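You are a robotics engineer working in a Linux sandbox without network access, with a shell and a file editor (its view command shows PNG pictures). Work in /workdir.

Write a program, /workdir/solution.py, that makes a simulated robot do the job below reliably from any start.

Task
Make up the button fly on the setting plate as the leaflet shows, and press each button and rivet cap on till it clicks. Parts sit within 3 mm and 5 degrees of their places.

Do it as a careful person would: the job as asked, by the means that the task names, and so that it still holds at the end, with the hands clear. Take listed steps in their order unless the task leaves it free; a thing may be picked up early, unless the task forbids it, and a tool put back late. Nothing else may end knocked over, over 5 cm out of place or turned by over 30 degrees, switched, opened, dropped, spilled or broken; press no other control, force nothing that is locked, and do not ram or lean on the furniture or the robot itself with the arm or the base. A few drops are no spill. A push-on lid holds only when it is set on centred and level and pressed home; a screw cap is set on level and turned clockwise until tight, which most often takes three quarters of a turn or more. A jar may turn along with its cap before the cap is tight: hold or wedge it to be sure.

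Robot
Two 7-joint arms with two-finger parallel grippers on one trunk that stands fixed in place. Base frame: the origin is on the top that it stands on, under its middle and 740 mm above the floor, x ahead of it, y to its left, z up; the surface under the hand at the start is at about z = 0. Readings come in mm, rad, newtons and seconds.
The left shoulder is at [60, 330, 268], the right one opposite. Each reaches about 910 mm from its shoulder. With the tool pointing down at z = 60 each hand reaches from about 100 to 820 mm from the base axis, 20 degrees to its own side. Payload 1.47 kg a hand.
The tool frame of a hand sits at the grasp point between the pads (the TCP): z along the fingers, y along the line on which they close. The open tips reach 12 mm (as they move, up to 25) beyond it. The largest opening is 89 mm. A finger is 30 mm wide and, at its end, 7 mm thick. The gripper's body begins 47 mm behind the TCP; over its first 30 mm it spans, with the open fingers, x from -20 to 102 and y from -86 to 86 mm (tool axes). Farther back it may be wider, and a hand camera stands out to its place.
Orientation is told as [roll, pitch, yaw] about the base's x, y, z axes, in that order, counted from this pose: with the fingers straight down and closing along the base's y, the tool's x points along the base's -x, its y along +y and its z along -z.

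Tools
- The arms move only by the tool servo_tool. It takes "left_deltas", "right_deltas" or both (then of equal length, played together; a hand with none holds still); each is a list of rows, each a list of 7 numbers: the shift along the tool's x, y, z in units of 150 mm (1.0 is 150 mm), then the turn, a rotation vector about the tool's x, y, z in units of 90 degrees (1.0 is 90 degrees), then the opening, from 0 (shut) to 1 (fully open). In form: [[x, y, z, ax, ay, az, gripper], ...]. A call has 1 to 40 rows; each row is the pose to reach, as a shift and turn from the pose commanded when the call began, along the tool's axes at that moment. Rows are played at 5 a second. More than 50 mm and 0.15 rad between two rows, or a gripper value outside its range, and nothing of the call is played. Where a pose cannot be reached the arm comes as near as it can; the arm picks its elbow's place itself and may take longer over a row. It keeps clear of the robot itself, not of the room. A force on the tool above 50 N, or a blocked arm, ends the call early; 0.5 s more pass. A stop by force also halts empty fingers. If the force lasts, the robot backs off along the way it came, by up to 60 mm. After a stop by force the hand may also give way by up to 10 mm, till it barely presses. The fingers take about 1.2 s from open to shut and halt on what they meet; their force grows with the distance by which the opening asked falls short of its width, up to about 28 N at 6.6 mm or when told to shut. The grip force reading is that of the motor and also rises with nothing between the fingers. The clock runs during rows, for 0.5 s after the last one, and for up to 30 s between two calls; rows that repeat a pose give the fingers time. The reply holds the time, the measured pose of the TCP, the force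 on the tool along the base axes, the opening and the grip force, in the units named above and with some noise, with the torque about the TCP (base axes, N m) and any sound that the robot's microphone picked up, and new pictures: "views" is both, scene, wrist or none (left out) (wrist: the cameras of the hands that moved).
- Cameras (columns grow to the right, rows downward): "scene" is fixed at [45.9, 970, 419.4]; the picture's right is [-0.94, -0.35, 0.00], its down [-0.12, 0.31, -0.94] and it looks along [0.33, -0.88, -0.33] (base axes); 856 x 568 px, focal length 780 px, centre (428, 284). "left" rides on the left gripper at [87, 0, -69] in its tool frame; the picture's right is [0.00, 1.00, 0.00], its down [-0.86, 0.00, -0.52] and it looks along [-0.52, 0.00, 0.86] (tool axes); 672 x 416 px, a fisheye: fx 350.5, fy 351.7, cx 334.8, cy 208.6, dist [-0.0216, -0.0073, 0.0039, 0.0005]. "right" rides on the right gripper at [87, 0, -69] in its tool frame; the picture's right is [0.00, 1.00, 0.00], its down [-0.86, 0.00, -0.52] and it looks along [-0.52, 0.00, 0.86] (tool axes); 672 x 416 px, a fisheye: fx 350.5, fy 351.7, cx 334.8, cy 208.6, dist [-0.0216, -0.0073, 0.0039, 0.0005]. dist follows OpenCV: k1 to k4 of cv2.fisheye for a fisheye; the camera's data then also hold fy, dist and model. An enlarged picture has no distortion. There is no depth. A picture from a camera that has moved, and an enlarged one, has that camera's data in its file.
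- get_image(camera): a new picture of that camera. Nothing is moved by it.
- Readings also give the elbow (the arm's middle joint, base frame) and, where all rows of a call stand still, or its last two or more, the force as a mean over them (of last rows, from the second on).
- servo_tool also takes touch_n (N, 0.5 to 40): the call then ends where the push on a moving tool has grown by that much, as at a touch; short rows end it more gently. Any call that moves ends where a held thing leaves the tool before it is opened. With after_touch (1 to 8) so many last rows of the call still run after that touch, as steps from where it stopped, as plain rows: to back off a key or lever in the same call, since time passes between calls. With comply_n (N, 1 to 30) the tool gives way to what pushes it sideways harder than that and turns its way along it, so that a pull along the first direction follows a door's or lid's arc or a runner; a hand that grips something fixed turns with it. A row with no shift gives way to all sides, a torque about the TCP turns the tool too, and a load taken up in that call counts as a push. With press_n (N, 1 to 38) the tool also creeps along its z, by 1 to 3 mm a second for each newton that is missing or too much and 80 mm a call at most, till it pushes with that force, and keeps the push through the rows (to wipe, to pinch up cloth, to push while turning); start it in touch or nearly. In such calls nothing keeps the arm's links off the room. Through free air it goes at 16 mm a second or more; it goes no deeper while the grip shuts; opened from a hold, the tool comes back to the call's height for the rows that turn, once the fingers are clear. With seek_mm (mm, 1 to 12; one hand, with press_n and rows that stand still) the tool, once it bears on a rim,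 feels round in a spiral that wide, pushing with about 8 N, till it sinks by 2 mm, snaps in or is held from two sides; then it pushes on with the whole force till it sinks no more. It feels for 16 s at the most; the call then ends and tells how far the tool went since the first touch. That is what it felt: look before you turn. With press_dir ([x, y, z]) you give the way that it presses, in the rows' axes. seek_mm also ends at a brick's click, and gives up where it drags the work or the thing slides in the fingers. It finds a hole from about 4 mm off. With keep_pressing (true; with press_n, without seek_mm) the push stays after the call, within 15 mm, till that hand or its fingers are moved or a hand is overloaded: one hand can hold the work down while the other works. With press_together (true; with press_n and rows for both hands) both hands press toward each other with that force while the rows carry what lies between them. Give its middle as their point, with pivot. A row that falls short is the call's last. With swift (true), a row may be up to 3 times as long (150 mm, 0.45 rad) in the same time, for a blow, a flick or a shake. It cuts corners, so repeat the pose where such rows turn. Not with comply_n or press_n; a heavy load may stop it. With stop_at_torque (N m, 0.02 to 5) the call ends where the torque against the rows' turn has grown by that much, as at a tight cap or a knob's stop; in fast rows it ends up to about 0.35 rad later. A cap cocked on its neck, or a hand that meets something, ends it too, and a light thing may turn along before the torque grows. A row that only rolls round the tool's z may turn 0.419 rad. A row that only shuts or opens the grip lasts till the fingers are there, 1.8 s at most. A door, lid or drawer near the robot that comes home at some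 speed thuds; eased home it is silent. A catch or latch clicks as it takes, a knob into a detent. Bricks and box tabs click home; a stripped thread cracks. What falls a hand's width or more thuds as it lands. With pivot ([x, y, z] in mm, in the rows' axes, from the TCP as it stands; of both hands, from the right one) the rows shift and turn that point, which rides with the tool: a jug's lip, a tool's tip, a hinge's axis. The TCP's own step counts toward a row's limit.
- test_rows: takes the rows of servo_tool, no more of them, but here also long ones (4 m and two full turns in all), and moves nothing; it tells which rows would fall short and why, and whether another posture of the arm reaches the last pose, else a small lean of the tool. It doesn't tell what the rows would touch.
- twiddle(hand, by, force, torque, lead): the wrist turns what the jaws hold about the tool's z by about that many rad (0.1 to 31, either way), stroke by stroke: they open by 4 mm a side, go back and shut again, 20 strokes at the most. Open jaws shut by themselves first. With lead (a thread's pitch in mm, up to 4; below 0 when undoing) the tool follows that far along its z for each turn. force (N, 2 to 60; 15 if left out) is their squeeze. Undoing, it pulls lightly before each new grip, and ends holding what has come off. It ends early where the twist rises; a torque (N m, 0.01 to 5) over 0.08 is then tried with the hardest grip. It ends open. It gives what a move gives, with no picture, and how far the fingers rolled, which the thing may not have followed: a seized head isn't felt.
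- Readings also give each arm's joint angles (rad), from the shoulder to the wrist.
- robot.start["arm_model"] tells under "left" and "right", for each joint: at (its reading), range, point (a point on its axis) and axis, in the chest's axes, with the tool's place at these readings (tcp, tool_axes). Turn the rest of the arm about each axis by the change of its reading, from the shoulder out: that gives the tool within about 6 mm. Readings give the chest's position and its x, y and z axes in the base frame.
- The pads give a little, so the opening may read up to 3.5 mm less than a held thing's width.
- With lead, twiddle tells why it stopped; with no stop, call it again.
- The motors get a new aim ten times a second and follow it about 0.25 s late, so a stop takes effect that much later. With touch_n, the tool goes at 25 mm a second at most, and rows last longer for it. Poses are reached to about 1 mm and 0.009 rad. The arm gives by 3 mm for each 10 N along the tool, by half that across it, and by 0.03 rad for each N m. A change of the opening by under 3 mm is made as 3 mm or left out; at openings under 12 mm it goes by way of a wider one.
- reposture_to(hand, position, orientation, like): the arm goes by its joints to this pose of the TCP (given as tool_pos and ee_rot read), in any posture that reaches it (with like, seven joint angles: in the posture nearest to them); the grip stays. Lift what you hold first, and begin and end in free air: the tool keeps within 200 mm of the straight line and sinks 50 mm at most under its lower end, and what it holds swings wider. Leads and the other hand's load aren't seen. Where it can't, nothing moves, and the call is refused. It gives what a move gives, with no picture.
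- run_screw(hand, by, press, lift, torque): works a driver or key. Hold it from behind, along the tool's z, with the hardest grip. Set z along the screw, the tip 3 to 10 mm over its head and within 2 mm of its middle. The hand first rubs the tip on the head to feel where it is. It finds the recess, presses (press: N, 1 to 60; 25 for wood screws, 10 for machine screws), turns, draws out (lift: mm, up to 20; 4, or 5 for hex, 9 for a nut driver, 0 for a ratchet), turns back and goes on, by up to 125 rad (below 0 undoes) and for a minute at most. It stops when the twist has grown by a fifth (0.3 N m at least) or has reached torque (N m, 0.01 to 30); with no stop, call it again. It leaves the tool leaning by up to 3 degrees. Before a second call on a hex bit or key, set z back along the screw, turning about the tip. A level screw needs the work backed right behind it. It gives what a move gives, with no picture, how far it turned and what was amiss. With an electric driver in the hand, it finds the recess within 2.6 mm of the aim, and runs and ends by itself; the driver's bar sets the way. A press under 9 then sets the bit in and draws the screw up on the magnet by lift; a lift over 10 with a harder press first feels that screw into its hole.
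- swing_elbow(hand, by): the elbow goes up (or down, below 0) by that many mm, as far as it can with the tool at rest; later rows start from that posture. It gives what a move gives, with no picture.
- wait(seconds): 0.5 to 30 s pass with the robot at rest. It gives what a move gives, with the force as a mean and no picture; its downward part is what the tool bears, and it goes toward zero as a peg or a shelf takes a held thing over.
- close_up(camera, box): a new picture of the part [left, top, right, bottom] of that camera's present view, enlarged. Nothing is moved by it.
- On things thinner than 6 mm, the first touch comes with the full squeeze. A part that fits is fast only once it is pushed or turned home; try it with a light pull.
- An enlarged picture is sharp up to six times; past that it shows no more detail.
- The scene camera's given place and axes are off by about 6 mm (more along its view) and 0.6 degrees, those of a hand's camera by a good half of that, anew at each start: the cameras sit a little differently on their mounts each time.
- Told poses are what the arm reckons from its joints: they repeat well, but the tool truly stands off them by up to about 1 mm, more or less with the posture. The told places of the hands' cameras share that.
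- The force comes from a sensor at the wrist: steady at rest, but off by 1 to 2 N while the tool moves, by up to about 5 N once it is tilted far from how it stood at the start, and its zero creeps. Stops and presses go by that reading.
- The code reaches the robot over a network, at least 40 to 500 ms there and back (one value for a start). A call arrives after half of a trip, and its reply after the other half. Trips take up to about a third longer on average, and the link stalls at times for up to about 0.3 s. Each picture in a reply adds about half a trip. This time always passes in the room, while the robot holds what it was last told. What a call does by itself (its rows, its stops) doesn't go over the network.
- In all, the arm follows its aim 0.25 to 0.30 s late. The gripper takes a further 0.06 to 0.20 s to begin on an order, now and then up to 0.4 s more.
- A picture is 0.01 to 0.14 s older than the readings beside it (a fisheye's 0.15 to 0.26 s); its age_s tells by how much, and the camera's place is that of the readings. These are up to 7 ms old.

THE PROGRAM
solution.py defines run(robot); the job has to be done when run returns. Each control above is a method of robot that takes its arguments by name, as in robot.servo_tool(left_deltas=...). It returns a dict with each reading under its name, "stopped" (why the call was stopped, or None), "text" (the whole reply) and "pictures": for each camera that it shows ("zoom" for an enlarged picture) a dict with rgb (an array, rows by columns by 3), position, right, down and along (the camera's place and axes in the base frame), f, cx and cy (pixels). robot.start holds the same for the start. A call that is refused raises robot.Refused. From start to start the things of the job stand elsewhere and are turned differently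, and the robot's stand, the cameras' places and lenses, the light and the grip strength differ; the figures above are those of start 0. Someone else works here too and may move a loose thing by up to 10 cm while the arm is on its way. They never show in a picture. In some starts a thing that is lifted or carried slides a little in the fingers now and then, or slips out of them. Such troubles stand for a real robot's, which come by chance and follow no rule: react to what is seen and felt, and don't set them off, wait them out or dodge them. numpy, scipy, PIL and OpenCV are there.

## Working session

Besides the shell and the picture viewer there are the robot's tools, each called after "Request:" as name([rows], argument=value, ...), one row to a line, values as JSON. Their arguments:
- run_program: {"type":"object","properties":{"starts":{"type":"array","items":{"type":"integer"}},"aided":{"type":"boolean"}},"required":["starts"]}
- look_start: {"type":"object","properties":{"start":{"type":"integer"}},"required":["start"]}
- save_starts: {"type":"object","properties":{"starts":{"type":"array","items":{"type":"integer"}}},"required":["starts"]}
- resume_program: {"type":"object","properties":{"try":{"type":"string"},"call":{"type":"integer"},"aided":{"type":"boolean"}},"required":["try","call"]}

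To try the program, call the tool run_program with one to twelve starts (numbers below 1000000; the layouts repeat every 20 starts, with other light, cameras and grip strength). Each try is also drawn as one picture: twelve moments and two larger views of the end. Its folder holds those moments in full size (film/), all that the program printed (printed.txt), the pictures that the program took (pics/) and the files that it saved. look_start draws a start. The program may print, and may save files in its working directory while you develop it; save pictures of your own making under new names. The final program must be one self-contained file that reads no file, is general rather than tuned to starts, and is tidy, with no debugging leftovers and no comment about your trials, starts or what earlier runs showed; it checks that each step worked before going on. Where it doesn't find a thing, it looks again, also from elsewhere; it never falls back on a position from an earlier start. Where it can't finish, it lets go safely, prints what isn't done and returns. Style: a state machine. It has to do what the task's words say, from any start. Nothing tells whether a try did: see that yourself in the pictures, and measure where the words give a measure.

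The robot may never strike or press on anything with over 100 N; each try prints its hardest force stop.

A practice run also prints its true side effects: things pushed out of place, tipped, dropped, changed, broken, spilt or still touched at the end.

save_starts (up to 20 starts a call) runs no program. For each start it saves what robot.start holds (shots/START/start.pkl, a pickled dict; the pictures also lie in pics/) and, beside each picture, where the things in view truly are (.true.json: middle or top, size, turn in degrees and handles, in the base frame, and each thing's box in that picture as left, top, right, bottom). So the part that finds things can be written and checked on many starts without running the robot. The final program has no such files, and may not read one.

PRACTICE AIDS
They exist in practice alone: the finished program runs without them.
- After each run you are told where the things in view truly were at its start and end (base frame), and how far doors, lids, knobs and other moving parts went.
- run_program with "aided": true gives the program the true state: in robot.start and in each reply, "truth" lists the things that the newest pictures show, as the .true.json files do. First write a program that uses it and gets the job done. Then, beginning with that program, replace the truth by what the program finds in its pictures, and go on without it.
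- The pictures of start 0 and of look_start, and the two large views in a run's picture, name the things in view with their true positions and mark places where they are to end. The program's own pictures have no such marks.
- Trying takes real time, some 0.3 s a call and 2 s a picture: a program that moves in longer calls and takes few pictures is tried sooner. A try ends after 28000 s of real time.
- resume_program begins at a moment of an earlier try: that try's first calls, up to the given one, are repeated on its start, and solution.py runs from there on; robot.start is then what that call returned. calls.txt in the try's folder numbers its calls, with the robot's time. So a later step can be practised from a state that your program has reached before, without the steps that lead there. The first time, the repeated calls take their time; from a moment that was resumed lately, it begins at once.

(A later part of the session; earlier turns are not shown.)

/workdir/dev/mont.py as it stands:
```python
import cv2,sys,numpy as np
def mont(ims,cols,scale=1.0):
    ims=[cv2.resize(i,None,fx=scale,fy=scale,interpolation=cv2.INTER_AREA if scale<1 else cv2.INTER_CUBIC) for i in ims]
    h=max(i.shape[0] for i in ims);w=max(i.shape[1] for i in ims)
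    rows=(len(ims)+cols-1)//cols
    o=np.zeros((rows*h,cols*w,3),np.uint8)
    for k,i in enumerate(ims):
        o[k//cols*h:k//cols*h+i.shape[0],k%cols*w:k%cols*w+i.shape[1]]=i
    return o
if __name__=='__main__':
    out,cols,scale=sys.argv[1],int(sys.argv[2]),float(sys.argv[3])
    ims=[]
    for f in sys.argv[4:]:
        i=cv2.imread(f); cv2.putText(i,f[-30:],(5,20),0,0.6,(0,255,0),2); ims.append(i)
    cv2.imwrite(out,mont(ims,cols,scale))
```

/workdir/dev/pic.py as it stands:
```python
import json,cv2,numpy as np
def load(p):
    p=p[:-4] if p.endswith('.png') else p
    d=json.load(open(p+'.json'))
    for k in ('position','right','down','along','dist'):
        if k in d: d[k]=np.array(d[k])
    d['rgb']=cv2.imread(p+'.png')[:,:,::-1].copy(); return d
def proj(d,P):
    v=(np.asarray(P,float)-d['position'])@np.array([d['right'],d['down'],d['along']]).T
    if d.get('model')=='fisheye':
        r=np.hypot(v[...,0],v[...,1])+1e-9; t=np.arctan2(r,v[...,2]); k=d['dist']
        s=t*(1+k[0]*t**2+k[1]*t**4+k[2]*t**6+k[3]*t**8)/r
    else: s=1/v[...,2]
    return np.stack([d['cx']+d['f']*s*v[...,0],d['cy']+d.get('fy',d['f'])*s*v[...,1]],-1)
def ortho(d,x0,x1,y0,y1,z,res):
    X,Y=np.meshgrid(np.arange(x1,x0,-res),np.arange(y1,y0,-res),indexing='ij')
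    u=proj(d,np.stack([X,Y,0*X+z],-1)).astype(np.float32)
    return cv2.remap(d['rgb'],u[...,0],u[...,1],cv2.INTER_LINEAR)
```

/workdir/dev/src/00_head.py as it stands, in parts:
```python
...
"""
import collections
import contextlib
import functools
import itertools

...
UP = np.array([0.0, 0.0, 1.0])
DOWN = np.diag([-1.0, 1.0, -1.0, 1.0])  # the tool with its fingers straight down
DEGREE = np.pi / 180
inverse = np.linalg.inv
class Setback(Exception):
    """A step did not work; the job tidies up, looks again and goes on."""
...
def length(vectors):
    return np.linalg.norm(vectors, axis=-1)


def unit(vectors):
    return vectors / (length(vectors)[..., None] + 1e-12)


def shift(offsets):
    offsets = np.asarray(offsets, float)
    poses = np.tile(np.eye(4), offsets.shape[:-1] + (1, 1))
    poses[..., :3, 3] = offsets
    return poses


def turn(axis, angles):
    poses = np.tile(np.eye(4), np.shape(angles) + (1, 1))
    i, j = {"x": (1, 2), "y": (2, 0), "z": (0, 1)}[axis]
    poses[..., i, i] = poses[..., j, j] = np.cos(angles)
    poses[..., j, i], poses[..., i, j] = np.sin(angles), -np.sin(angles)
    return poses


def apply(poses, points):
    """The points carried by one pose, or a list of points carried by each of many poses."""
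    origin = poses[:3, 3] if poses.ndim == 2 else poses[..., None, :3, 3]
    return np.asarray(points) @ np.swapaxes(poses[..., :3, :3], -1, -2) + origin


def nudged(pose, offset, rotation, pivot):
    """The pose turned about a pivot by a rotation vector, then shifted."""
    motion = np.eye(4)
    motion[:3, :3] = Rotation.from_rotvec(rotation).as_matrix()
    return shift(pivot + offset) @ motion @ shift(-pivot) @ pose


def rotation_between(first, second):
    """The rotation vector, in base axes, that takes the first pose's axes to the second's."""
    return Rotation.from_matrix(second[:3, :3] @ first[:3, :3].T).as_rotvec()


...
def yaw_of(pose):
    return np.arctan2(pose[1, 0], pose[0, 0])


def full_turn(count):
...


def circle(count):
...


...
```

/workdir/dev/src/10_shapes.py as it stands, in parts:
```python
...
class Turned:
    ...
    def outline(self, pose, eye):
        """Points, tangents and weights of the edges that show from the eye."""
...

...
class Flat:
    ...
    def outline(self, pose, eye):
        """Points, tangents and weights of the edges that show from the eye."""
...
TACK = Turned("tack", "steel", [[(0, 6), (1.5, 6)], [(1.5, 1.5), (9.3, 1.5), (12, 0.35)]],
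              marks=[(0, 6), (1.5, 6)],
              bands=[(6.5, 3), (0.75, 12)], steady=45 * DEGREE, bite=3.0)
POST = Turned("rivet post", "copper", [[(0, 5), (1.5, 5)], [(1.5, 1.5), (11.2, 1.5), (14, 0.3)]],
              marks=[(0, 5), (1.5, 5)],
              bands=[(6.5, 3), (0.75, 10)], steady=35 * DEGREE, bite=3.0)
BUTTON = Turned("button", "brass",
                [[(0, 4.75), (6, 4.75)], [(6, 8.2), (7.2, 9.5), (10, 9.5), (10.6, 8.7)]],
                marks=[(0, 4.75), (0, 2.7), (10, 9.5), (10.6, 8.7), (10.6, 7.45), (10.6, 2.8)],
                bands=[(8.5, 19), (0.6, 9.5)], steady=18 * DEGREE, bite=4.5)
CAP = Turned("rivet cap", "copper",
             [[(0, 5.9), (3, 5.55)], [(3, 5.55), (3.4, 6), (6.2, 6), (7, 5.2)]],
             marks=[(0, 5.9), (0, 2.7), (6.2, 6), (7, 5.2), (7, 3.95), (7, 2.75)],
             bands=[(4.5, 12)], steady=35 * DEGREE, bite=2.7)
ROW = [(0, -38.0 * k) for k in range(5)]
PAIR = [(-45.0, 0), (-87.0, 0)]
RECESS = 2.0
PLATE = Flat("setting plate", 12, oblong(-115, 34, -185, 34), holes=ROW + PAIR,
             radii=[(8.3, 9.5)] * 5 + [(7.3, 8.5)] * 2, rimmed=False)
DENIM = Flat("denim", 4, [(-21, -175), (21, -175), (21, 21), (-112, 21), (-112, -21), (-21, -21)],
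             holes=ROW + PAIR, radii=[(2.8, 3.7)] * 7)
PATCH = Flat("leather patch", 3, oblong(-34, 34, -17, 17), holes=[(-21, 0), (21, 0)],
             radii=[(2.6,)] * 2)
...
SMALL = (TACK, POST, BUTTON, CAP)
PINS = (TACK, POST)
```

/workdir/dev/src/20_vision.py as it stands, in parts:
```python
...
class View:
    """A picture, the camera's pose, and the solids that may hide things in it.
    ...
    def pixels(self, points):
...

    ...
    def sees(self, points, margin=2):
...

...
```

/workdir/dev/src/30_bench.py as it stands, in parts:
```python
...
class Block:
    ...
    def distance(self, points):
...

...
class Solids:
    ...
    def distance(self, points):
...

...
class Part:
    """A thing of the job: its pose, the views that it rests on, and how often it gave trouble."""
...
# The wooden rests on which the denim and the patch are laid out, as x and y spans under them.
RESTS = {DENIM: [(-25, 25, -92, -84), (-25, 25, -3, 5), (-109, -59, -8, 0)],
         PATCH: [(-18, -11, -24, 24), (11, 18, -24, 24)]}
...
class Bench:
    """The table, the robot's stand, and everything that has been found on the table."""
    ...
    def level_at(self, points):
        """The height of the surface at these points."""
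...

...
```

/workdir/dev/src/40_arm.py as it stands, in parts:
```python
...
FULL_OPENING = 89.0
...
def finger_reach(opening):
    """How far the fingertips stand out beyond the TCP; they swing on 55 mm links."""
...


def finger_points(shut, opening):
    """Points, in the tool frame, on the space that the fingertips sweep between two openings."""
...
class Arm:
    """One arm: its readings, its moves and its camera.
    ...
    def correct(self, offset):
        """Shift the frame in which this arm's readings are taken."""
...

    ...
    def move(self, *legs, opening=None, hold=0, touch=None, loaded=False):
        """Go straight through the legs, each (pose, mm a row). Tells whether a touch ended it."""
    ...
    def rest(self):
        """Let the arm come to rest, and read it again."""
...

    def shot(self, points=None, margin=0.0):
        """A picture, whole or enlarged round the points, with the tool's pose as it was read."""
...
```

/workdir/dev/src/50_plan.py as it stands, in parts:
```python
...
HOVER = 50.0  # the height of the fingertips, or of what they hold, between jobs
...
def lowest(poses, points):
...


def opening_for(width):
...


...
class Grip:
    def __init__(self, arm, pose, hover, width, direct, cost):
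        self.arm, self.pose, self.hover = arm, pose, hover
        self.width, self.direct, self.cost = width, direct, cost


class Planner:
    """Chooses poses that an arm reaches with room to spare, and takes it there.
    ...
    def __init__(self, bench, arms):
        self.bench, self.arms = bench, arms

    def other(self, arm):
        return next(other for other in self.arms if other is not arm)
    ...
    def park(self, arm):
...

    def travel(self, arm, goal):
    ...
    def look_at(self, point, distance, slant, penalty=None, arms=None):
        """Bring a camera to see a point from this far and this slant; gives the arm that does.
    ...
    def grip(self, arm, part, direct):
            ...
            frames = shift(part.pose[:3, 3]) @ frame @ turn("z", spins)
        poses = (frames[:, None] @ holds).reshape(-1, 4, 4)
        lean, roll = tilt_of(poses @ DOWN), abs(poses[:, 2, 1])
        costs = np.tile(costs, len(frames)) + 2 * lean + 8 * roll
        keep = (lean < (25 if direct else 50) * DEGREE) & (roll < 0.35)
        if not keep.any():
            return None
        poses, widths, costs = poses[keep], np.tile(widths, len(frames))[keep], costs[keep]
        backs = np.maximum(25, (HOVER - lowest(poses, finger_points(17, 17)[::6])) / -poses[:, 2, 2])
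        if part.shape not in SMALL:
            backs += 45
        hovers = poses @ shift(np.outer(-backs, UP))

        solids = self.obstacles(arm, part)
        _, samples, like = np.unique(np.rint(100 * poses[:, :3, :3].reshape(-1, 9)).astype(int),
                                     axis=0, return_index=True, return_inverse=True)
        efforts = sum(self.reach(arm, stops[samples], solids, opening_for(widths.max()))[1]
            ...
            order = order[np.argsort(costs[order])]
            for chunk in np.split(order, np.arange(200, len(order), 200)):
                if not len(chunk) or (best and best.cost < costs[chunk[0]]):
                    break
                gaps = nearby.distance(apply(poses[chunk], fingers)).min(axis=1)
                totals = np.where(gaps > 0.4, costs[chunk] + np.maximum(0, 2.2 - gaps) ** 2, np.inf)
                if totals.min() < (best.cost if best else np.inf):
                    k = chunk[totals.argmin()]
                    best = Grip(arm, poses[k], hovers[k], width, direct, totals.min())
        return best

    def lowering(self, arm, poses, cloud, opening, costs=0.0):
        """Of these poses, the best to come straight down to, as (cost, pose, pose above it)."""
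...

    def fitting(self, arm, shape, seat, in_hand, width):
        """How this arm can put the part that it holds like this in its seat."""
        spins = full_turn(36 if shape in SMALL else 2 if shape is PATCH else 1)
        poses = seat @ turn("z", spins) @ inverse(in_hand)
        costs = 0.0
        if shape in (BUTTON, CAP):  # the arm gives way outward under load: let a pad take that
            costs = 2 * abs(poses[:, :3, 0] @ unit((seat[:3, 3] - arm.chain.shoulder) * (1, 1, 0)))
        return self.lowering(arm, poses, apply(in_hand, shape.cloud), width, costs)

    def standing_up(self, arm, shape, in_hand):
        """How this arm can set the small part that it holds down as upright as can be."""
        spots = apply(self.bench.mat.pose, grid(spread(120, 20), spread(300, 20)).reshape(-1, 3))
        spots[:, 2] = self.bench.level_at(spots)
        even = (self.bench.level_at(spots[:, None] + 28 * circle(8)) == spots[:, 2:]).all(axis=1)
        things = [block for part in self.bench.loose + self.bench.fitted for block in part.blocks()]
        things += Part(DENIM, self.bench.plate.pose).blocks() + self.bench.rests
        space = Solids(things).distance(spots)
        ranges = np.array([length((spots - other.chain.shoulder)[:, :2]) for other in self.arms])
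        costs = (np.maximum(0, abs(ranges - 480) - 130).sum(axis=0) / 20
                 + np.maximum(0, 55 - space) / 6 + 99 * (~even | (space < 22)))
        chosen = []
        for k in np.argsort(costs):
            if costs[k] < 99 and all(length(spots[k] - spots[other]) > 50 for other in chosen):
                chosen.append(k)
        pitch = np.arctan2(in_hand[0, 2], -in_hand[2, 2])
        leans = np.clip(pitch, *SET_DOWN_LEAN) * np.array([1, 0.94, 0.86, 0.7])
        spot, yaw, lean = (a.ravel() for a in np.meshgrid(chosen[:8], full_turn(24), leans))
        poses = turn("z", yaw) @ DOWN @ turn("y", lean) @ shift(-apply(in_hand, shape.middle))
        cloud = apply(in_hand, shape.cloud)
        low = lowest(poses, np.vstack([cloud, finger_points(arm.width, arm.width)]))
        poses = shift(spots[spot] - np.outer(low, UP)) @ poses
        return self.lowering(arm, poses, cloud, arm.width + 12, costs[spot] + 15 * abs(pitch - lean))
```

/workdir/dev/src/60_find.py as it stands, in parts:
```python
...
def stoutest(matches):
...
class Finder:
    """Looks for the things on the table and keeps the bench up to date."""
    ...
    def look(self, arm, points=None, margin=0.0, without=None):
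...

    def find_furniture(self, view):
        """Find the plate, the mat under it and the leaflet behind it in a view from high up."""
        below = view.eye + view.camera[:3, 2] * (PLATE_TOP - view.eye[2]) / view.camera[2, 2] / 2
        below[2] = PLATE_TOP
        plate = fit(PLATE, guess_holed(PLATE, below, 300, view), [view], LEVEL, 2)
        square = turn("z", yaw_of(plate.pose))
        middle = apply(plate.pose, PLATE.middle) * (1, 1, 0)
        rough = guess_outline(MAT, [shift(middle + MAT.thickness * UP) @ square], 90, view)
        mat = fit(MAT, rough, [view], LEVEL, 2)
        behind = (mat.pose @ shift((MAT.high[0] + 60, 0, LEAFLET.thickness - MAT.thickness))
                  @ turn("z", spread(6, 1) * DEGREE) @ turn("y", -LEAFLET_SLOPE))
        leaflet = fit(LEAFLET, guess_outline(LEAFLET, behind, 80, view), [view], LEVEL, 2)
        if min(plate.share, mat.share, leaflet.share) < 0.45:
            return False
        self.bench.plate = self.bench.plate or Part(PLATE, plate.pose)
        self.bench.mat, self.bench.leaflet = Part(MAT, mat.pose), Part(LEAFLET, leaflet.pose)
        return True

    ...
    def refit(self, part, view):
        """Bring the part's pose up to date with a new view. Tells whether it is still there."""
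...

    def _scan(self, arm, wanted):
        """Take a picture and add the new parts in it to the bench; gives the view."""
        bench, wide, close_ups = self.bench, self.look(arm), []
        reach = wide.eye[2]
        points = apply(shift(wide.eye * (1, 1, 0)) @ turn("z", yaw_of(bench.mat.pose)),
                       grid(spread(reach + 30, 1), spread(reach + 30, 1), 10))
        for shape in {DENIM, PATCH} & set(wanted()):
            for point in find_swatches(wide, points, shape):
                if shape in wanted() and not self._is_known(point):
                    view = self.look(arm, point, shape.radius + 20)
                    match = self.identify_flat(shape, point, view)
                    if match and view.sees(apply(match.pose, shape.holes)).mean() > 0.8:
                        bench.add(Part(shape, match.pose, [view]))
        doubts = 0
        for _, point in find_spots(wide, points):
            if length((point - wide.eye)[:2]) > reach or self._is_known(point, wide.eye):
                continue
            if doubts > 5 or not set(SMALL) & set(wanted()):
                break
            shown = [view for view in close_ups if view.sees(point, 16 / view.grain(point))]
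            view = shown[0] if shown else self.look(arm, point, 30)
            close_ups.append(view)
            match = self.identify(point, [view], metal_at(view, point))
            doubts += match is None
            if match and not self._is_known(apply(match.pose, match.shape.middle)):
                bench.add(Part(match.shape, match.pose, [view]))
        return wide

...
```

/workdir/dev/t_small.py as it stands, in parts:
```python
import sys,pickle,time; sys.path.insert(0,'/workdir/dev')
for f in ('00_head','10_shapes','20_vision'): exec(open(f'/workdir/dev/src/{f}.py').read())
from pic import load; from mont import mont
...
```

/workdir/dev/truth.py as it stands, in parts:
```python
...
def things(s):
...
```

```bash
cd /workdir && cat > dev/src/70_job.py <<'EOF'
# --------------------------------------------------------------------------------------------
# The job
# --------------------------------------------------------------------------------------------

TOUCH = 2.0
PRESS_FORCES = (6, 12, 19, 26, 32, 37, 41, 44)
SETBACKS_A_STEP = 12


class Seat:
    """Where a part belongs, in the plate's frame, and the part once it is there."""

    def __init__(self, shape, place, height):
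        self.shape, self.place, self.part = shape, shift((*place, height)), None


def leaflet_seats():
    stack = DENIM.thickness + PATCH.thickness
    return ([Seat(TACK, place, -RECESS) for place in ROW]
            + [Seat(POST, place, -RECESS) for place in PAIR]
            + [Seat(DENIM, ROW[0], DENIM.thickness), Seat(PATCH, np.mean(PAIR, axis=0), stack)]
            + [Seat(BUTTON, place, DENIM.thickness) for place in ROW]
            + [Seat(CAP, place, stack) for place in PAIR])


def raised(pose, height):
    return shift(height * UP) @ pose


class Job:
    """The state machine. Each state is a method that gives the next state, or raises Setback."""

    def __init__(self, robot):
        self.arms = [Arm(robot, "right"), Arm(robot, "left")]
        self.bench = Bench(np.array([arm.chain.shoulder for arm in self.arms]))
        self.planner = Planner(self.bench, self.arms)
        self.finder = Finder(self.bench, self.planner)
        self.seats, self.uncalibrated = leaflet_seats(), list(self.arms)
        self.overview = self.seat = self.part = self.grip = self.in_hand = self.target = None
        self.last_seen = None
        self.setbacks = self.glances = self.tries = 0

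    def run(self):
        state = self.survey
        while state:
            try:
                state = state()
            except Setback as setback:
                print(f"{state.__name__}: {setback}")
                self.setbacks += 1
                state = self.recover if self.setbacks < SETBACKS_A_STEP else self.finish

    # ---- getting ready

    def survey(self):
        """Find the plate, the mat and the leaflet from high up."""
        for arm in self.arms:
            arm.move(opening=0)
        for side in (80, 200, -40):
            point = np.array([320.0, side, 0.0])
            arm = self.planner.look_at(point, 490, 10 * DEGREE, arms=self.arms[:1],
                                       penalty=lambda eyes, _: (point[0] - eyes[:, 0]) / 10)
            self.overview = arm, arm.shot()
            if self.finder.find_furniture(*self.overview):
                return self.calibrate
        raise Setback("the setting plate is not to be seen")

    def calibrate(self):
        """Touch the plate with one hand for its height, then look at the rings all round."""
        arm, plate = self.uncalibrated[0], self.bench.plate
        bare = apply(plate.pose, (PLATE.middle + PLATE.low) / 2 * (1, 1, 0) + finger_reach(0) * UP)
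        _, pose, hover = self.planner.lowering(
            arm, shift(bare) @ turn("z", full_turn(24)) @ DOWN, arm.load, 0)
        self.planner.travel(arm, hover)
        if not arm.move((raised(pose, 4), 5), (raised(pose, -5), 0.5), touch=TOUCH):
            raise Setback("the plate is not where it was seen")
        arm.correct(UP * (pose - arm.pose)[2, 3])
        arm.move((hover, 15))
        self.finder.calibrate(arm, sets_frame=arm is self.arms[0])
        self.finder.find_furniture(*self.overview)
        self.uncalibrated.remove(arm)
        self.last_seen = plate.middle
        return self.calibrate if self.uncalibrated else self.search

    def search(self):
        """Look for all the parts that are still needed and not known."""
        self.finder.search(self.last_seen, self._missing)
        shape = self._open_seats()[0].shape
        if not any(part.shape is shape for part in self.bench.loose):
            raise Setback(f"no {shape.name} is to be found")
        return self.choose

    def _open_seats(self):
        return [seat for seat in self.seats if seat.part is None]

    def _missing(self):
        needed = collections.Counter(seat.shape for seat in self._open_seats())
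        return needed - collections.Counter(part.shape for part in self.bench.loose)

    # ---- taking a part

    def choose(self):
        """Choose the part for the next seat, the arm and the grip."""
        if not self._open_seats():
            return self.finish
        self.seat, self.part, self.glances = self._open_seats()[0], None, 0
        parts = [part for part in self.bench.loose if part.shape is self.seat.shape]
        if not parts:
            return self.search
        self.grip = self._best_grip(parts)
        self.part = self.grip.part if self.grip else parts[0]
        return self.approach if self.grip and self.grip.direct else self.study

    def _best_grip(self, parts):
        """The best grip from which a part can be fitted; else the best to set it down with."""
        seat = self.bench.plate.pose @ self.seat.place
        for direct in (True, False):
            grips = [self.planner.grip(arm, part, direct) for arm in self.arms for part in parts]
            grips = [grip for grip in grips if grip]
            for grip in grips:
                cost = 0.0
                if direct:
                    in_hand = inverse(grip.pose) @ grip.part.pose
                    cost = self.planner.fitting(grip.arm, grip.part.shape, seat, in_hand, grip.width)[0]
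                grip.direct = direct and np.isfinite(cost)
                grip.cost += min(cost, 30) + 4 * grip.arm.parked
            if grips:
                return min(grips, key=lambda grip: grip.cost)
        return None

    def study(self):
        """Look at a part that can't be fitted as it lies from two sides."""
        if not self.finder.study(self.part):
            raise Setback(f"the {self.part.shape.name} is no longer where it was")
        if self.part.shape is not self.seat.shape:
            return self.choose
        self.grip = self._best_grip([self.part])
        if not self.grip:
            raise Setback(f"there is no way to take the {self.part.shape.name}")
        return self.approach

    def approach(self):
        """Hover over the part, look at it again, and settle the grip."""
        grip, part, arm = self.grip, self.part, self.grip.arm
        self.planner.travel(arm, grip.hover)
        arm.move(opening=opening_for(grip.width), hold=2)
        view = self.finder.look(arm, apply(part.pose, part.shape.cloud), 12, without=part)
        if not self.finder.refit(part, view):
            raise Setback(f"the {part.shape.name} is no longer where it was")
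        self.glances += 1
        if part.shape is not self.seat.shape:
            return self.choose
        self.grip = self._best_grip([part])
        if not self.grip:
            raise Setback(f"there is no way to take the {part.shape.name}")
        change = inverse(grip.hover) @ self.grip.hover
        if self.grip.arm is arm and length(change[:3, 3]) < 15 and np.trace(change) > 3.9:
            return self.pick
        if self.glances > 2:
            self.planner.travel(self.grip.arm, self.grip.hover)
            return self.pick
        return self.approach

    def pick(self):
        """Come down round the part, shut the fingers on it and lift it."""
        grip, part, arm = self.grip, self.part, self.grip.arm
        self.planner.tried.append(grip.pose)
        arm.move((grip.hover, 5), (grip.pose @ shift(-4 * UP), 4), (grip.pose, 1),
                 opening=opening_for(grip.width), touch=3)
        if length((arm.pose - grip.pose)[:3, 3]) > 2:
            raise Setback(f"the fingers met something beside the {part.shape.name}")
        arm.move(opening=0 if part.shape in SMALL else grip.width - 7)
        if not self._holding():
            raise Setback(f"the fingers read {arm.width} mm on the {part.shape.name}")
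        miss = (inverse(arm.pose) @ grip.pose)[:3, 3] * (1, 0, 1)  # the pads centre it
        self._carry(shift(miss) @ inverse(grip.pose) @ part.pose)
        self.bench.loose.remove(part)
        self.last_seen, self.tries = part.middle, 0
        self._lift(arm)
        self._confirm_hold()
        return self.carry if grip.direct else self.set_down

    def _holding(self):
        return abs(self.grip.arm.width - self.grip.width) < 1.2 + 0.03 * self.grip.width

    def _confirm_hold(self):
        if not self._holding():
            raise Setback(f"the {self.part.shape.name} has left the fingers")
        self.last_seen = self.grip.arm.pose[:3, 3]

    def _carry(self, in_hand):
        """Note how the part sits in the hand, or with None that the hand is empty."""
        self.in_hand = in_hand
        held = in_hand is not None
        self.grip.arm.load = apply(in_hand, self.part.shape.cloud) if held else np.zeros((0, 3))

    @staticmethod
    def _lift(arm):
        rise = HOVER - lowest(arm.aim, np.vstack([arm.load, finger_points(arm.width, arm.width)]))
        if rise > 4:
            arm.move((raised(arm.aim, 4), 2), (raised(arm.aim, rise), 10))

    def _let_go(self):
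        """Open the fingers round the part, which becomes a loose one again, and lift them."""
        arm, part = self.grip.arm, self.part
        part.pose, part.views = arm.pose @ self.in_hand, []
        self.bench.loose.append(part)
        self._carry(None)
        widest = 2 * part.shape.radius + 3 if part.shape in SMALL else 0
        arm.move(opening=max(opening_for(self.grip.width), widest))
        self._lift(arm)

    def set_down(self):
        """Stand the part on a free spot, to take it again better."""
        arm, shape = self.grip.arm, self.part.shape
        cost, pose, hover = self.planner.setting_down(arm, shape, self.in_hand)
        if not np.isfinite(cost):
            raise Setback(f"there is no free spot for the {shape.name}")
        self.planner.travel(arm, hover)
        self._confirm_hold()
        arm.move((raised(pose, 4), 5), (raised(pose, -4), 0.6), touch=TOUCH)
        self._let_go()
        if shape in SMALL:
            foot = self.part.middle * (1, 1, 0)
            self.part.pose = shift(foot + UP * self.bench.level_at(foot))
        self.setbacks += 1
        return self.choose if self.setbacks < SETBACKS_A_STEP else self.finish

    # ---- fitting it

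    def carry(self):
        """Take the part over its seat."""
        arm, shape = self.grip.arm, self.part.shape
        self.target = self.bench.plate.pose @ self.seat.place
        cost, _, hover = self.planner.fitting(arm, shape, self.target, self.in_hand, arm.width)
        if not np.isfinite(cost):
            return self.set_down
        self.planner.travel(arm, hover)
        self._confirm_hold()
        return self.align

    def _fitted_pose(self):
        """The tool's pose, nearest to its present one, that has the part in its seat."""
        yaw = yaw_of(inverse(self.target) @ self.grip.arm.aim @ self.in_hand)
        if self.part.shape not in SMALL:
            yaw = np.pi * round(yaw / np.pi)
        return self.target @ turn("z", yaw) @ inverse(self.in_hand)

    def align(self):
        """From close over the seat, see both the seat and how the part sits in the fingers."""
        arm, shape = self.grip.arm, self.part.shape
        arm.move((raised(self._fitted_pose(), 20), 8), hold=2)
        self._confirm_hold()
        view = self.finder.look(arm, np.vstack([apply(arm.pose, arm.load),
                                                apply(self.target, shape.cloud)]), 10)
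        self.target = self.finder.seat_in(view, self.seat)
        seen = self.finder.held_in(view, arm, shape, self.in_hand)
        slid = length(apply(seen, shape.cloud) - arm.load).max()
        if shape in SMALL and slid > 1.5:
            self._carry(seen)
            self._lift(arm)
            return self.set_down
        if shape in SMALL:
            seen[:3, :3] = self.in_hand[:3, :3]
        self._carry(seen)
        return self.lower

    def lower(self):
        """Come down till the part touches, and judge by the height whether it went in."""
        arm, shape, pose = self.grip.arm, self.part.shape, self._fitted_pose()
        pose = pose @ shift(((0, 0, 0.6, -0.6)[self.tries % 4], 0, 0))
        slow_from, step = (RECESS + 2.5, 0.5) if shape in PINS else (12, 0.8)
        arm.move((raised(pose, 17), 2), (raised(pose, slow_from), 3), (raised(pose, -2.5), step),
                 touch=TOUCH)
        self._confirm_hold()
        gap = (arm.pose - pose)[2, 3]
        if shape in (BUTTON, CAP) and gap < 4.6:
            return self.press
        if gap < (0.7 if shape in PINS else 2.5):
            self._let_go()
            return self.check
        self.tries += 1
        if self.tries % 4 == 0:
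            raise Setback(f"the {shape.name} stops {gap:.1f} mm above its seat")
        if shape in PINS and gap > 1.2:  # it stood on the rim, which tells its depth in the hand
            self._carry(shift((0, 0, gap - RECESS)) @ self.in_hand)
        return self.align

    def press(self):
        """Push harder step by step till it clicks, steering against the arm's give."""
        arm, start = self.grip.arm, self.grip.arm.pose
        give, drift, lean = 0.35, np.zeros(3), np.zeros(3)  # each for a newton of push
        arm.clicked = False
        for force in PRESS_FORCES:
            sunk = raised(start, (arm.pose - start)[2, 3])
            aim = nudged(sunk, -force * (give * UP + drift), -force * lean, sunk[:3, 3])
            arm.move((aim, 1), hold=2, loaded=True)
            if arm.clicked:
                break
            push = max(arm.force[2], 4)
            way = (arm.pose - aim)[:3, 3]
            give = np.clip(way[2] / push, 0.2, 0.8)
            drift = (way - 0.2 * arm.force) * (1, 1, 0) / (push + 2)
            lean = rotation_between(aim, arm.pose) * (1, 1, 0) / (push + 2)
        arm.move((raised(start, (arm.pose - start)[2, 3] + 0.3), 3), loaded=True)
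        if not arm.clicked:
            raise Setback(f"the {self.part.shape.name} did not click")
        self._let_go()
        return self.check

    def check(self):
        """See that the part sits in its seat."""
        arm, part = self.grip.arm, self.part
        view = self.finder.look(arm, apply(self.target, part.shape.cloud), 10, without=part)
        if not self.finder.is_seated(view, self.seat):
            raise Setback(f"the {part.shape.name} does not sit right")
        self.bench.loose.remove(part)
        self.bench.fitted.append(part)
        part.pose, self.seat.part = self.bench.plate.pose @ self.seat.place, part
        self.part, self.setbacks = None, 0
        print(f"{part.shape.name} fitted")
        return self.choose

    # ---- when something went wrong, and the end

    def recover(self):
        """Lift the hand clear, and forget what is no longer sure."""
        for arm in self.arms:
            arm.rest()
        if self.in_hand is not None and self._holding():
            self._lift(self.grip.arm)
            return self.set_down if self.part.shape in SMALL else self.carry
        if self.in_hand is not None:
            self._carry(None)
            self.last_seen = (self.last_seen + self.grip.arm.pose[:3, 3]) / 2
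        for arm in self.arms:
            if arm.width > arm.opening + 1:
                arm.move(opening=min(arm.width + 8, FULL_OPENING))
            self._lift(arm)
        if self.part in self.bench.loose:
            self.bench.loose.remove(self.part)
            self.last_seen = self.part.middle
        self.part = None
        return self.survey if self.uncalibrated else self.search

    def finish(self):
        """Put down what is still held, take the hands away, and tell what is left undone."""
        with contextlib.suppress(Setback):
            if self.in_hand is not None:
                arm = self.grip.arm
                arm.move((raised(arm.aim, -min(lowest(arm.aim, arm.load) + 3, 150)), 4), touch=TOUCH)
                self._let_go()
        for arm in self.arms:
            with contextlib.suppress(Setback):
                self._lift(arm)
                self.planner.park(arm)
        undone = collections.Counter(seat.shape.name for seat in self._open_seats())
        print("Not fitted: " + ", ".join(f"{count} x {name}" for name, count in undone.items())
              if undone else "The button fly is made up.")


def run(robot):
    Job(robot).run()
EOF
cat > dev/build.sh <<'EOF'
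#!/bin/bash
# usage: build.sh [debug files...]  (no args = final build)
cd /workdir/dev/src
cat 00_head.py 10_shapes.py 20_vision.py 30_bench.py 40_arm.py 50_plan.py 60_find.py 70_job.py "$@" > /workdir/solution.py
python -m py_compile /workdir/solution.py && wc -l /workdir/solution.py
EOF
chmod +x dev/build.sh
python - <<'EOF'
import re
def sub(f,a,b):
    p='/workdir/dev/src/'+f; s=open(p).read(); assert s.count(a)==1,(f,a,s.count(a)); open(p,'w').write(s.replace(a,b))
sub('00_head.py','import functools\n','import collections\nimport contextlib\nimport functools\n')
sub('30_bench.py','[(-27, 27, -92, -84), (-15, -7, -27, 27), (-84, -76, -27, 27)]','[(-25, 25, -92, -84), (-25, 25, -3, 5), (-109, -59, -8, 0)]')
EOF
cat > dev/ed.py <<'EOF'
def sub(f,a,b):
    p='/workdir/dev/src/'+f; s=open(p).read(); assert s.count(a)==1,(f,a,s.count(a)); open(p,'w').write(s.replace(a,b))
def between(f,a,b,new):
    "replace from the start of a up to (not including) b"
    p='/workdir/dev/src/'+f; s=open(p).read(); assert s.count(a)==1,(f,a,s.count(a)); i=s.index(a); j=s.index(b,i+1) if b else len(s); open(p,'w').write(s[:i]+new+s[j:])
EOF
for f in dev/src/*.py; do tail -c 30 $f | xxd | tail -1; done
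```

```text
bash: xxd: command not found
bash: xxd: command not found
bash: xxd: command not found
bash: xxd: command not found
bash: xxd: command not found
bash: xxd: command not found
bash: xxd: command not found
bash: xxd: command not found
```

```bash
cd /workdir && ls runs/005_start2/pics | grep png | tr '\n' ' '; python dev/mont.py dev/m1.png 6 0.4 $(ls runs/005_start2/pics/*zoom.png | head -24)
```

```text
000_left.png 000_right.png 000_scene.png 010_zoom.png 012_zoom.png 018_zoom.png 023_zoom.png 030_zoom.png 038_zoom.png 045_zoom.png 052_zoom.png 058_zoom.png 064_zoom.png 070_zoom.png 075_zoom.png 080_zoom.png 086_zoom.png 094_zoom.png 099_zoom.png 103_left.png 111_left.png 119_left.png 120_left.png 122_left.png 133_right.png 136_zoom.png 140_right.png 153_zoom.png 159_zoom.png 171_zoom.png 177_zoom.png 189_zoom.png 194_zoom.png 201_zoom.png 213_zoom.png 218_zoom.png 219_right.png 219_scene.png 
```

View /workdir/dev/m1.png

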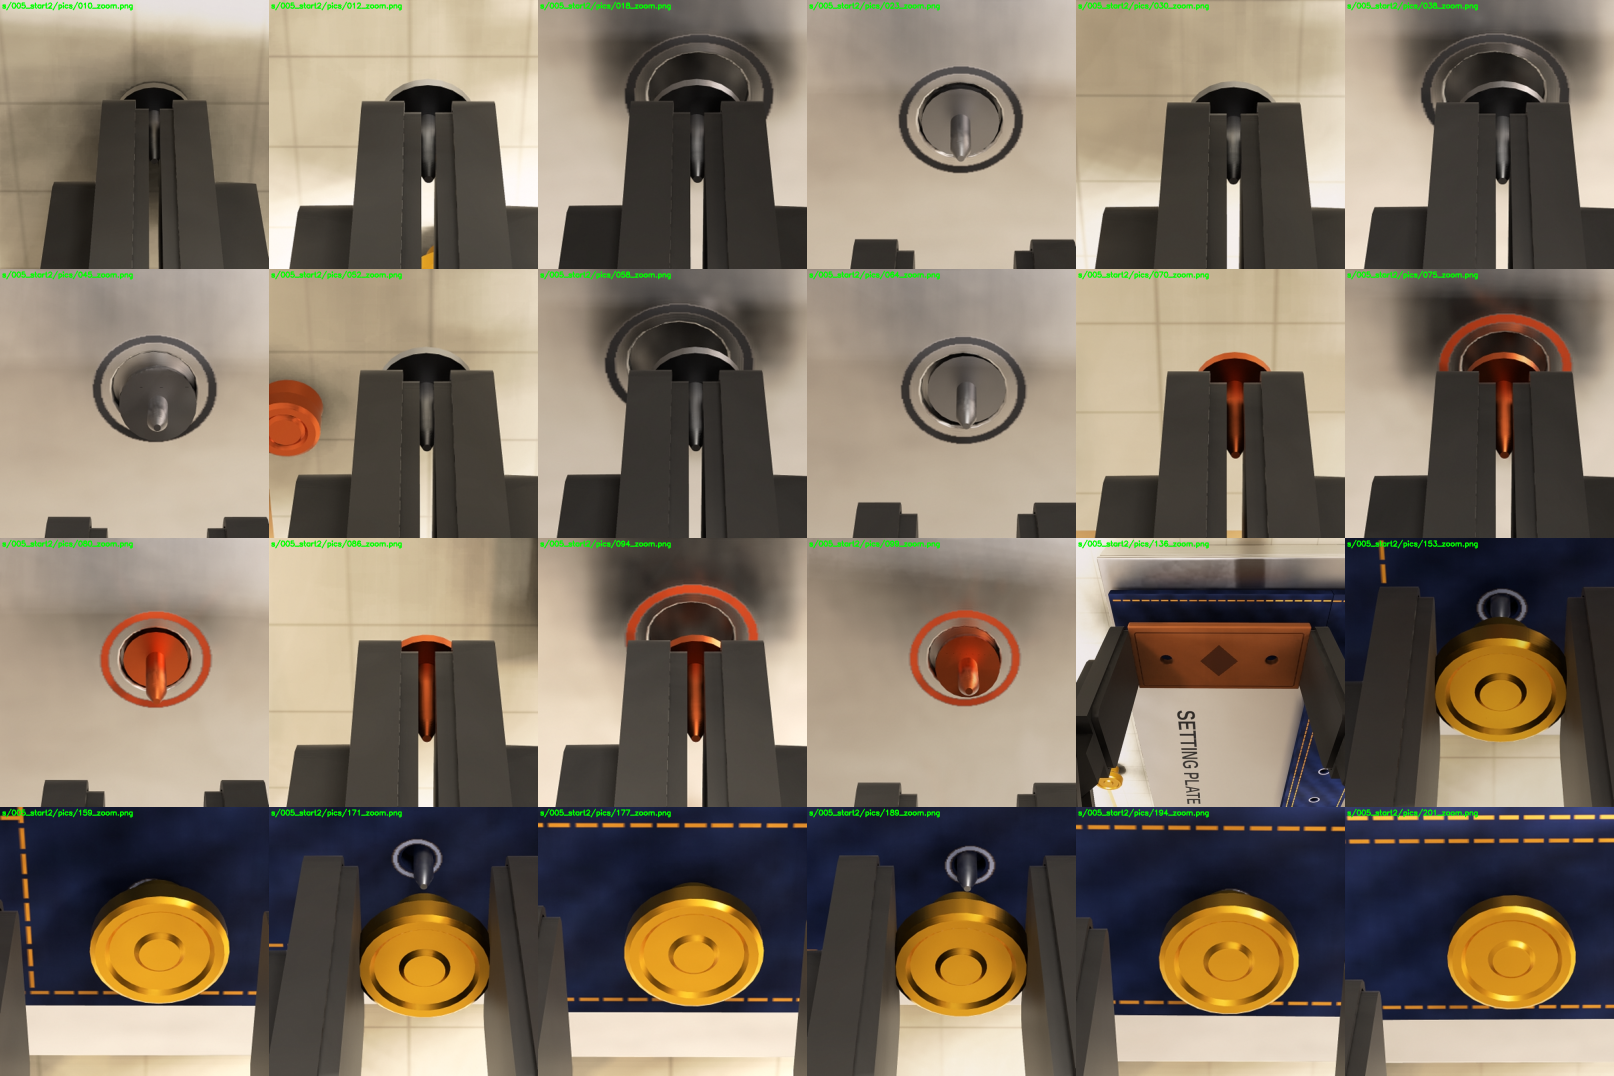

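```bash
cd /workdir && python - <<'EOF'
import sys; sys.path.insert(0,'dev')
from ed import *
# planner
sub('50_plan.py','''    def __init__(self, arm, pose, hover, width, direct, cost):
        self.arm, self.pose, self.hover = arm, pose, hover''','''    def __init__(self, arm, part, pose, hover, width, direct, cost):
        self.arm, self.part, self.pose, self.hover = arm, part, pose, hover''')
sub('50_plan.py','Grip(arm, poses[k]','Grip(arm, part, poses[k]')
sub('50_plan.py','''        self.bench, self.arms = bench, arms
''','''        self.bench, self.arms = bench, arms
        self.tried = []  # grips made so far; one that failed is not chosen again at once
''')
sub('50_plan.py','''        backs = np.maximum(25,''','''        for old in self.tried:
            costs += 5 * (length((poses - old)[:, :3, 3]) < 5) * (poses[:, :3, 0] @ old[:3, 0] > 0.9)
        backs = np.maximum(25,''')
between('50_plan.py','    def fitting(','    def standing_up','''    def fitting(self, arm, shape, seat, in_hand, width):
        """How this arm can put the part that it holds like this in its seat."""
        spins = full_turn(36 if shape in SMALL else 2 if shape is PATCH else 1)
        poses = seat @ turn("z", spins) @ inverse(in_hand)
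        beside = [block for part in self.bench.loose + self.bench.fitted for block in part.blocks()
                  if part.shape in SMALL and length((part.pose - seat)[:2, 3]) > 8]
        fingers = apply(poses, finger_points(width, opening_for(width)))
        costs = 4 * np.maximum(0, 3 - Solids(self.bench.fixed + beside).distance(fingers).min(axis=1))
        if shape in (BUTTON, CAP):  # the arm gives way outward under load: let a pad take that
            costs += 2 * abs(poses[:, :3, 0] @ unit((seat[:3, 3] - arm.chain.shoulder) * (1, 1, 0)))
        return self.lowering(arm, poses, apply(in_hand, shape.cloud), width, costs)

''')
sub('50_plan.py','def standing_up','def setting_down')
# finder
between('60_find.py','    def find_furniture','        below = view.eye','''    def find_furniture(self, arm, shot):
        """Find the plate, the mat under it and the leaflet behind it in a picture from high up."""
        view = arm.view(shot, self.bench.fixed)
''')
sub('60_find.py','''    def _scan(self''','''    def seat_in(self, view, seat):
        """A seat's pose as this view shows it, by the plate's rings while they are bare."""
        pose = self.bench.plate.pose
        if seat.shape in PINS or seat.shape is DENIM:
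            yaw = 0.01 if seat.shape is DENIM else 1e-4
            match = fit(PLATE, pose, [view], (3, 3, 0.02, 1e-4, 1e-4, yaw), 1.0)
            if match.share < 0.45:
                raise Setback("the plate's ring is not where it was")
            pose = match.pose
        return pose @ seat.place

    @staticmethod
    def held_in(view, arm, shape, in_hand):
        """How a part sits between the pads, where it can only have slid or swung."""
        axes = arm.pose[:3, :3]
        return inverse(arm.pose) @ stoutest(
            fit(shape, arm.pose @ in_hand, [view], slack, capture, axes)
            for slack, capture in (((0.6, 0.3, 0.15, 0.01, 0.01, 0.01), 0.5),
                                   ((3, 0.5, 2, 0.02, 0.2, 0.02), 2))).pose

    def is_seated(self, view, seat):
        """Whether a part shows in its seat; a pin must not stand cocked on the recess's rim."""
        shape, pose = seat.shape, self.seat_in(view, seat) if seat.shape in PINS else None
        if pose is None:
            pose = self.bench.plate.pose @ seat.place
            match = fit(shape, pose, [view], (3, 3, 2, 0.03, 0.03, 0.03), 1.5)
            misses = length(apply(match.pose, shape.holes) - apply(pose, shape.holes))
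            return match.share > 0.45 and misses.max() < 3
        cock = np.arcsin(RECESS / 2 / shape.radius)
        cocked = pose @ turn("z", full_turn(8)) @ shift((1.3, 0, RECESS / 2)) @ turn("y", -cock)
        seated = fit(shape, pose, [view], (0.05, 0.05, 0.02, 1e-3, 1e-3, 1e-3), 0.3)
        rival = stoutest(fit(shape, guess, [view], (0.1, 0.1, 0.02, 1e-3, 1e-3, 1e-3), 0.4)
                         for guess in cocked)
        return seated.share > max(0.45, rival.share - 0.03)

    def _scan(self''')
sub('70_job.py','raised(self._fitted_pose(), 20), 8)','raised(self._fitted_pose(), 20 if shape in SMALL else 48), 8)')
sub('70_job.py','''        view = self.finder.look(arm, apply(self.target, part.shape.cloud), 10, without=part)
        if not self.finder.is_seated(view, self.seat):
            raise Setback(f"the {part.shape.name} does not sit right")
''','''        view = self.finder.look(arm, apply(self.target, part.shape.cloud), 10, without=part)
        if self.finder.is_seated(view, self.seat):
            return self.tick_off
        print(f"check: the {part.shape.name} does not sit right")
        if not self.finder.refit(part, view):
            raise Setback(f"the {part.shape.name} is gone")
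        return self.retry

    def tick_off(self):
        part = self.part
''')
sub('70_job.py','''            raise Setback(f"the {self.part.shape.name} did not click")
        self._let_go()
        return self.check''','''            raise Setback(f"the {self.part.shape.name} did not click")
        self._let_go()
        return self.tick_off''')
sub('70_job.py','''        self.setbacks += 1
        return self.choose if self.setbacks < SETBACKS_A_STEP else self.finish

    # ---- fitting it''','''        return self.retry

    def retry(self):
        self.setbacks += 1
        return self.choose if self.setbacks < SETBACKS_A_STEP else self.finish

    # ---- fitting it''')
sub('70_job.py','''        view = self.finder.look(arm, np.vstack([apply(arm.pose, arm.load),
                                                apply(self.target, shape.cloud)]), 10)
        self.target = self.finder.seat_in(view, self.seat)
        seen = self.finder.held_in(view, arm, shape, self.in_hand)
''','''        view = self.finder.look(arm, np.vstack([apply(arm.pose, arm.load),
                                                apply(self.target, shape.cloud)]), 10)
        seen = self.finder.held_in(view, arm, shape, self.in_hand)
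        view.screens.blocks += Part(shape, arm.pose @ seen).blocks()
        self.target = self.finder.seat_in(view, self.seat)
''')
import glob
for f in sorted(glob.glob('/workdir/dev/src/[0-6]*.py')):
    s=open(f).read().rstrip('\n')+'\n\n\n'; open(f,'w').write(s)
EOF
dev/build.sh
cat > dev/env.py <<'EOF'
import sys,pickle,time,glob,json,os; sys.path.insert(0,'/workdir/dev')
for f in sorted(glob.glob('/workdir/dev/src/[0-7]*.py')): exec(compile(open(f).read(),f,'exec'))
from pic import load; from mont import mont; from truth import things
np.set_printoptions(suppress=True,precision=2,linewidth=200)
class No:
    blocks=[]
    def hide(s,e,p): return np.zeros(p.shape[:-1],bool)
def paint(im,v,shape,pose,col=(0,255,0)):
    P,t,w=shape.outline(pose,v.eye)
    for u in v.pixels(P[v.sees(P)]): cv2.circle(im,tuple((u*16).astype(int).tolist()),14,col,-1,16,4)
    return im
def draw(v,shape,pose,size=280):
    im=paint(v.rgb[:,:,::-1].copy(),v,shape,pose)
    return cv2.getRectSubPix(im,(size,size),tuple(v.pixels(apply(pose,shape.middle)))) if size else im
NAMES={'button tack':TACK,'rivet post':POST,'jeans button':BUTTON,'rivet cap':CAP,'leather patch':PATCH,'denim fly piece':DENIM}
def corner(s):
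    p=[t for t in things(s) if t['name']=='leather patch'][0]['centre']; return np.array([p[0]-94,p[1]+271.4,21])
EOF
cat > dev/t_seat.py <<'EOF'
exec(open('/workdir/dev/env.py').read())
cal=pickle.load(open('/workdir/dev/cal4.pkl','rb'))
def view(path):
    d=load(path); C=np.array([d['right'],d['down'],d['along']]).T; T=np.eye(4); T[:3,3]=d['position']+C@cal[:3]; T[:3,:3]=C@Rotation.from_rotvec(cal[3:6]).as_matrix()
    v=View(d,T,No()); v.rgb=d['rgb']; return v
b=Bench(np.array([[60,330,268],[60,-330,268.]])); b.plate=Part(PLATE,shift((316,231.4,21))); F=Finder(b,None); S=leaflet_seats()
_fit=fit; log=[]
def fit(*a,**k):
    m=_fit(*a,**k); log.append(m); return m
out=[]
for n,k in ((23,0),(45,1),(64,2),(80,5),(99,6)):
    v=view('/workdir/runs/005_start2/pics/%03d_zoom'%n); log.clear()
    print(n,F.is_seated(v,S[k]),log[0].pose[:3,3],np.array([m.share for m in log]))
    out+=[draw(v,log[1].shape,log[1].pose,360),draw(v,log[1].shape,stoutest(log[2:]).pose,360)]
cv2.imwrite('/workdir/dev/m1.png',mont(out[::2]+out[1::2],5))
EOF
python dev/t_seat.py
```

```text
1734 /workdir/solution.py
23 True [316.09 231.75  21.  ] [0.94 0.66 0.59 0.49 0.54 0.64 0.62 0.64 0.51 0.45]
45 False [316.24 231.54  21.  ] [0.86 0.37 0.3  0.35 0.31 0.3  0.41 0.44 0.38 0.3 ]
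64 True [316.35 231.57  21.  ] [0.94 0.65 0.46 0.55 0.58 0.62 0.52 0.51 0.48 0.38]
80 True [316.33 231.6   21.  ] [0.86 0.89 0.65 0.45 0.48 0.59 0.64 0.58 0.56 0.46]
99 False [316.26 231.59  21.  ] [0.87 0.44 0.84 0.64 0.43 0.4  0.42 0.48 0.47 0.44]
```

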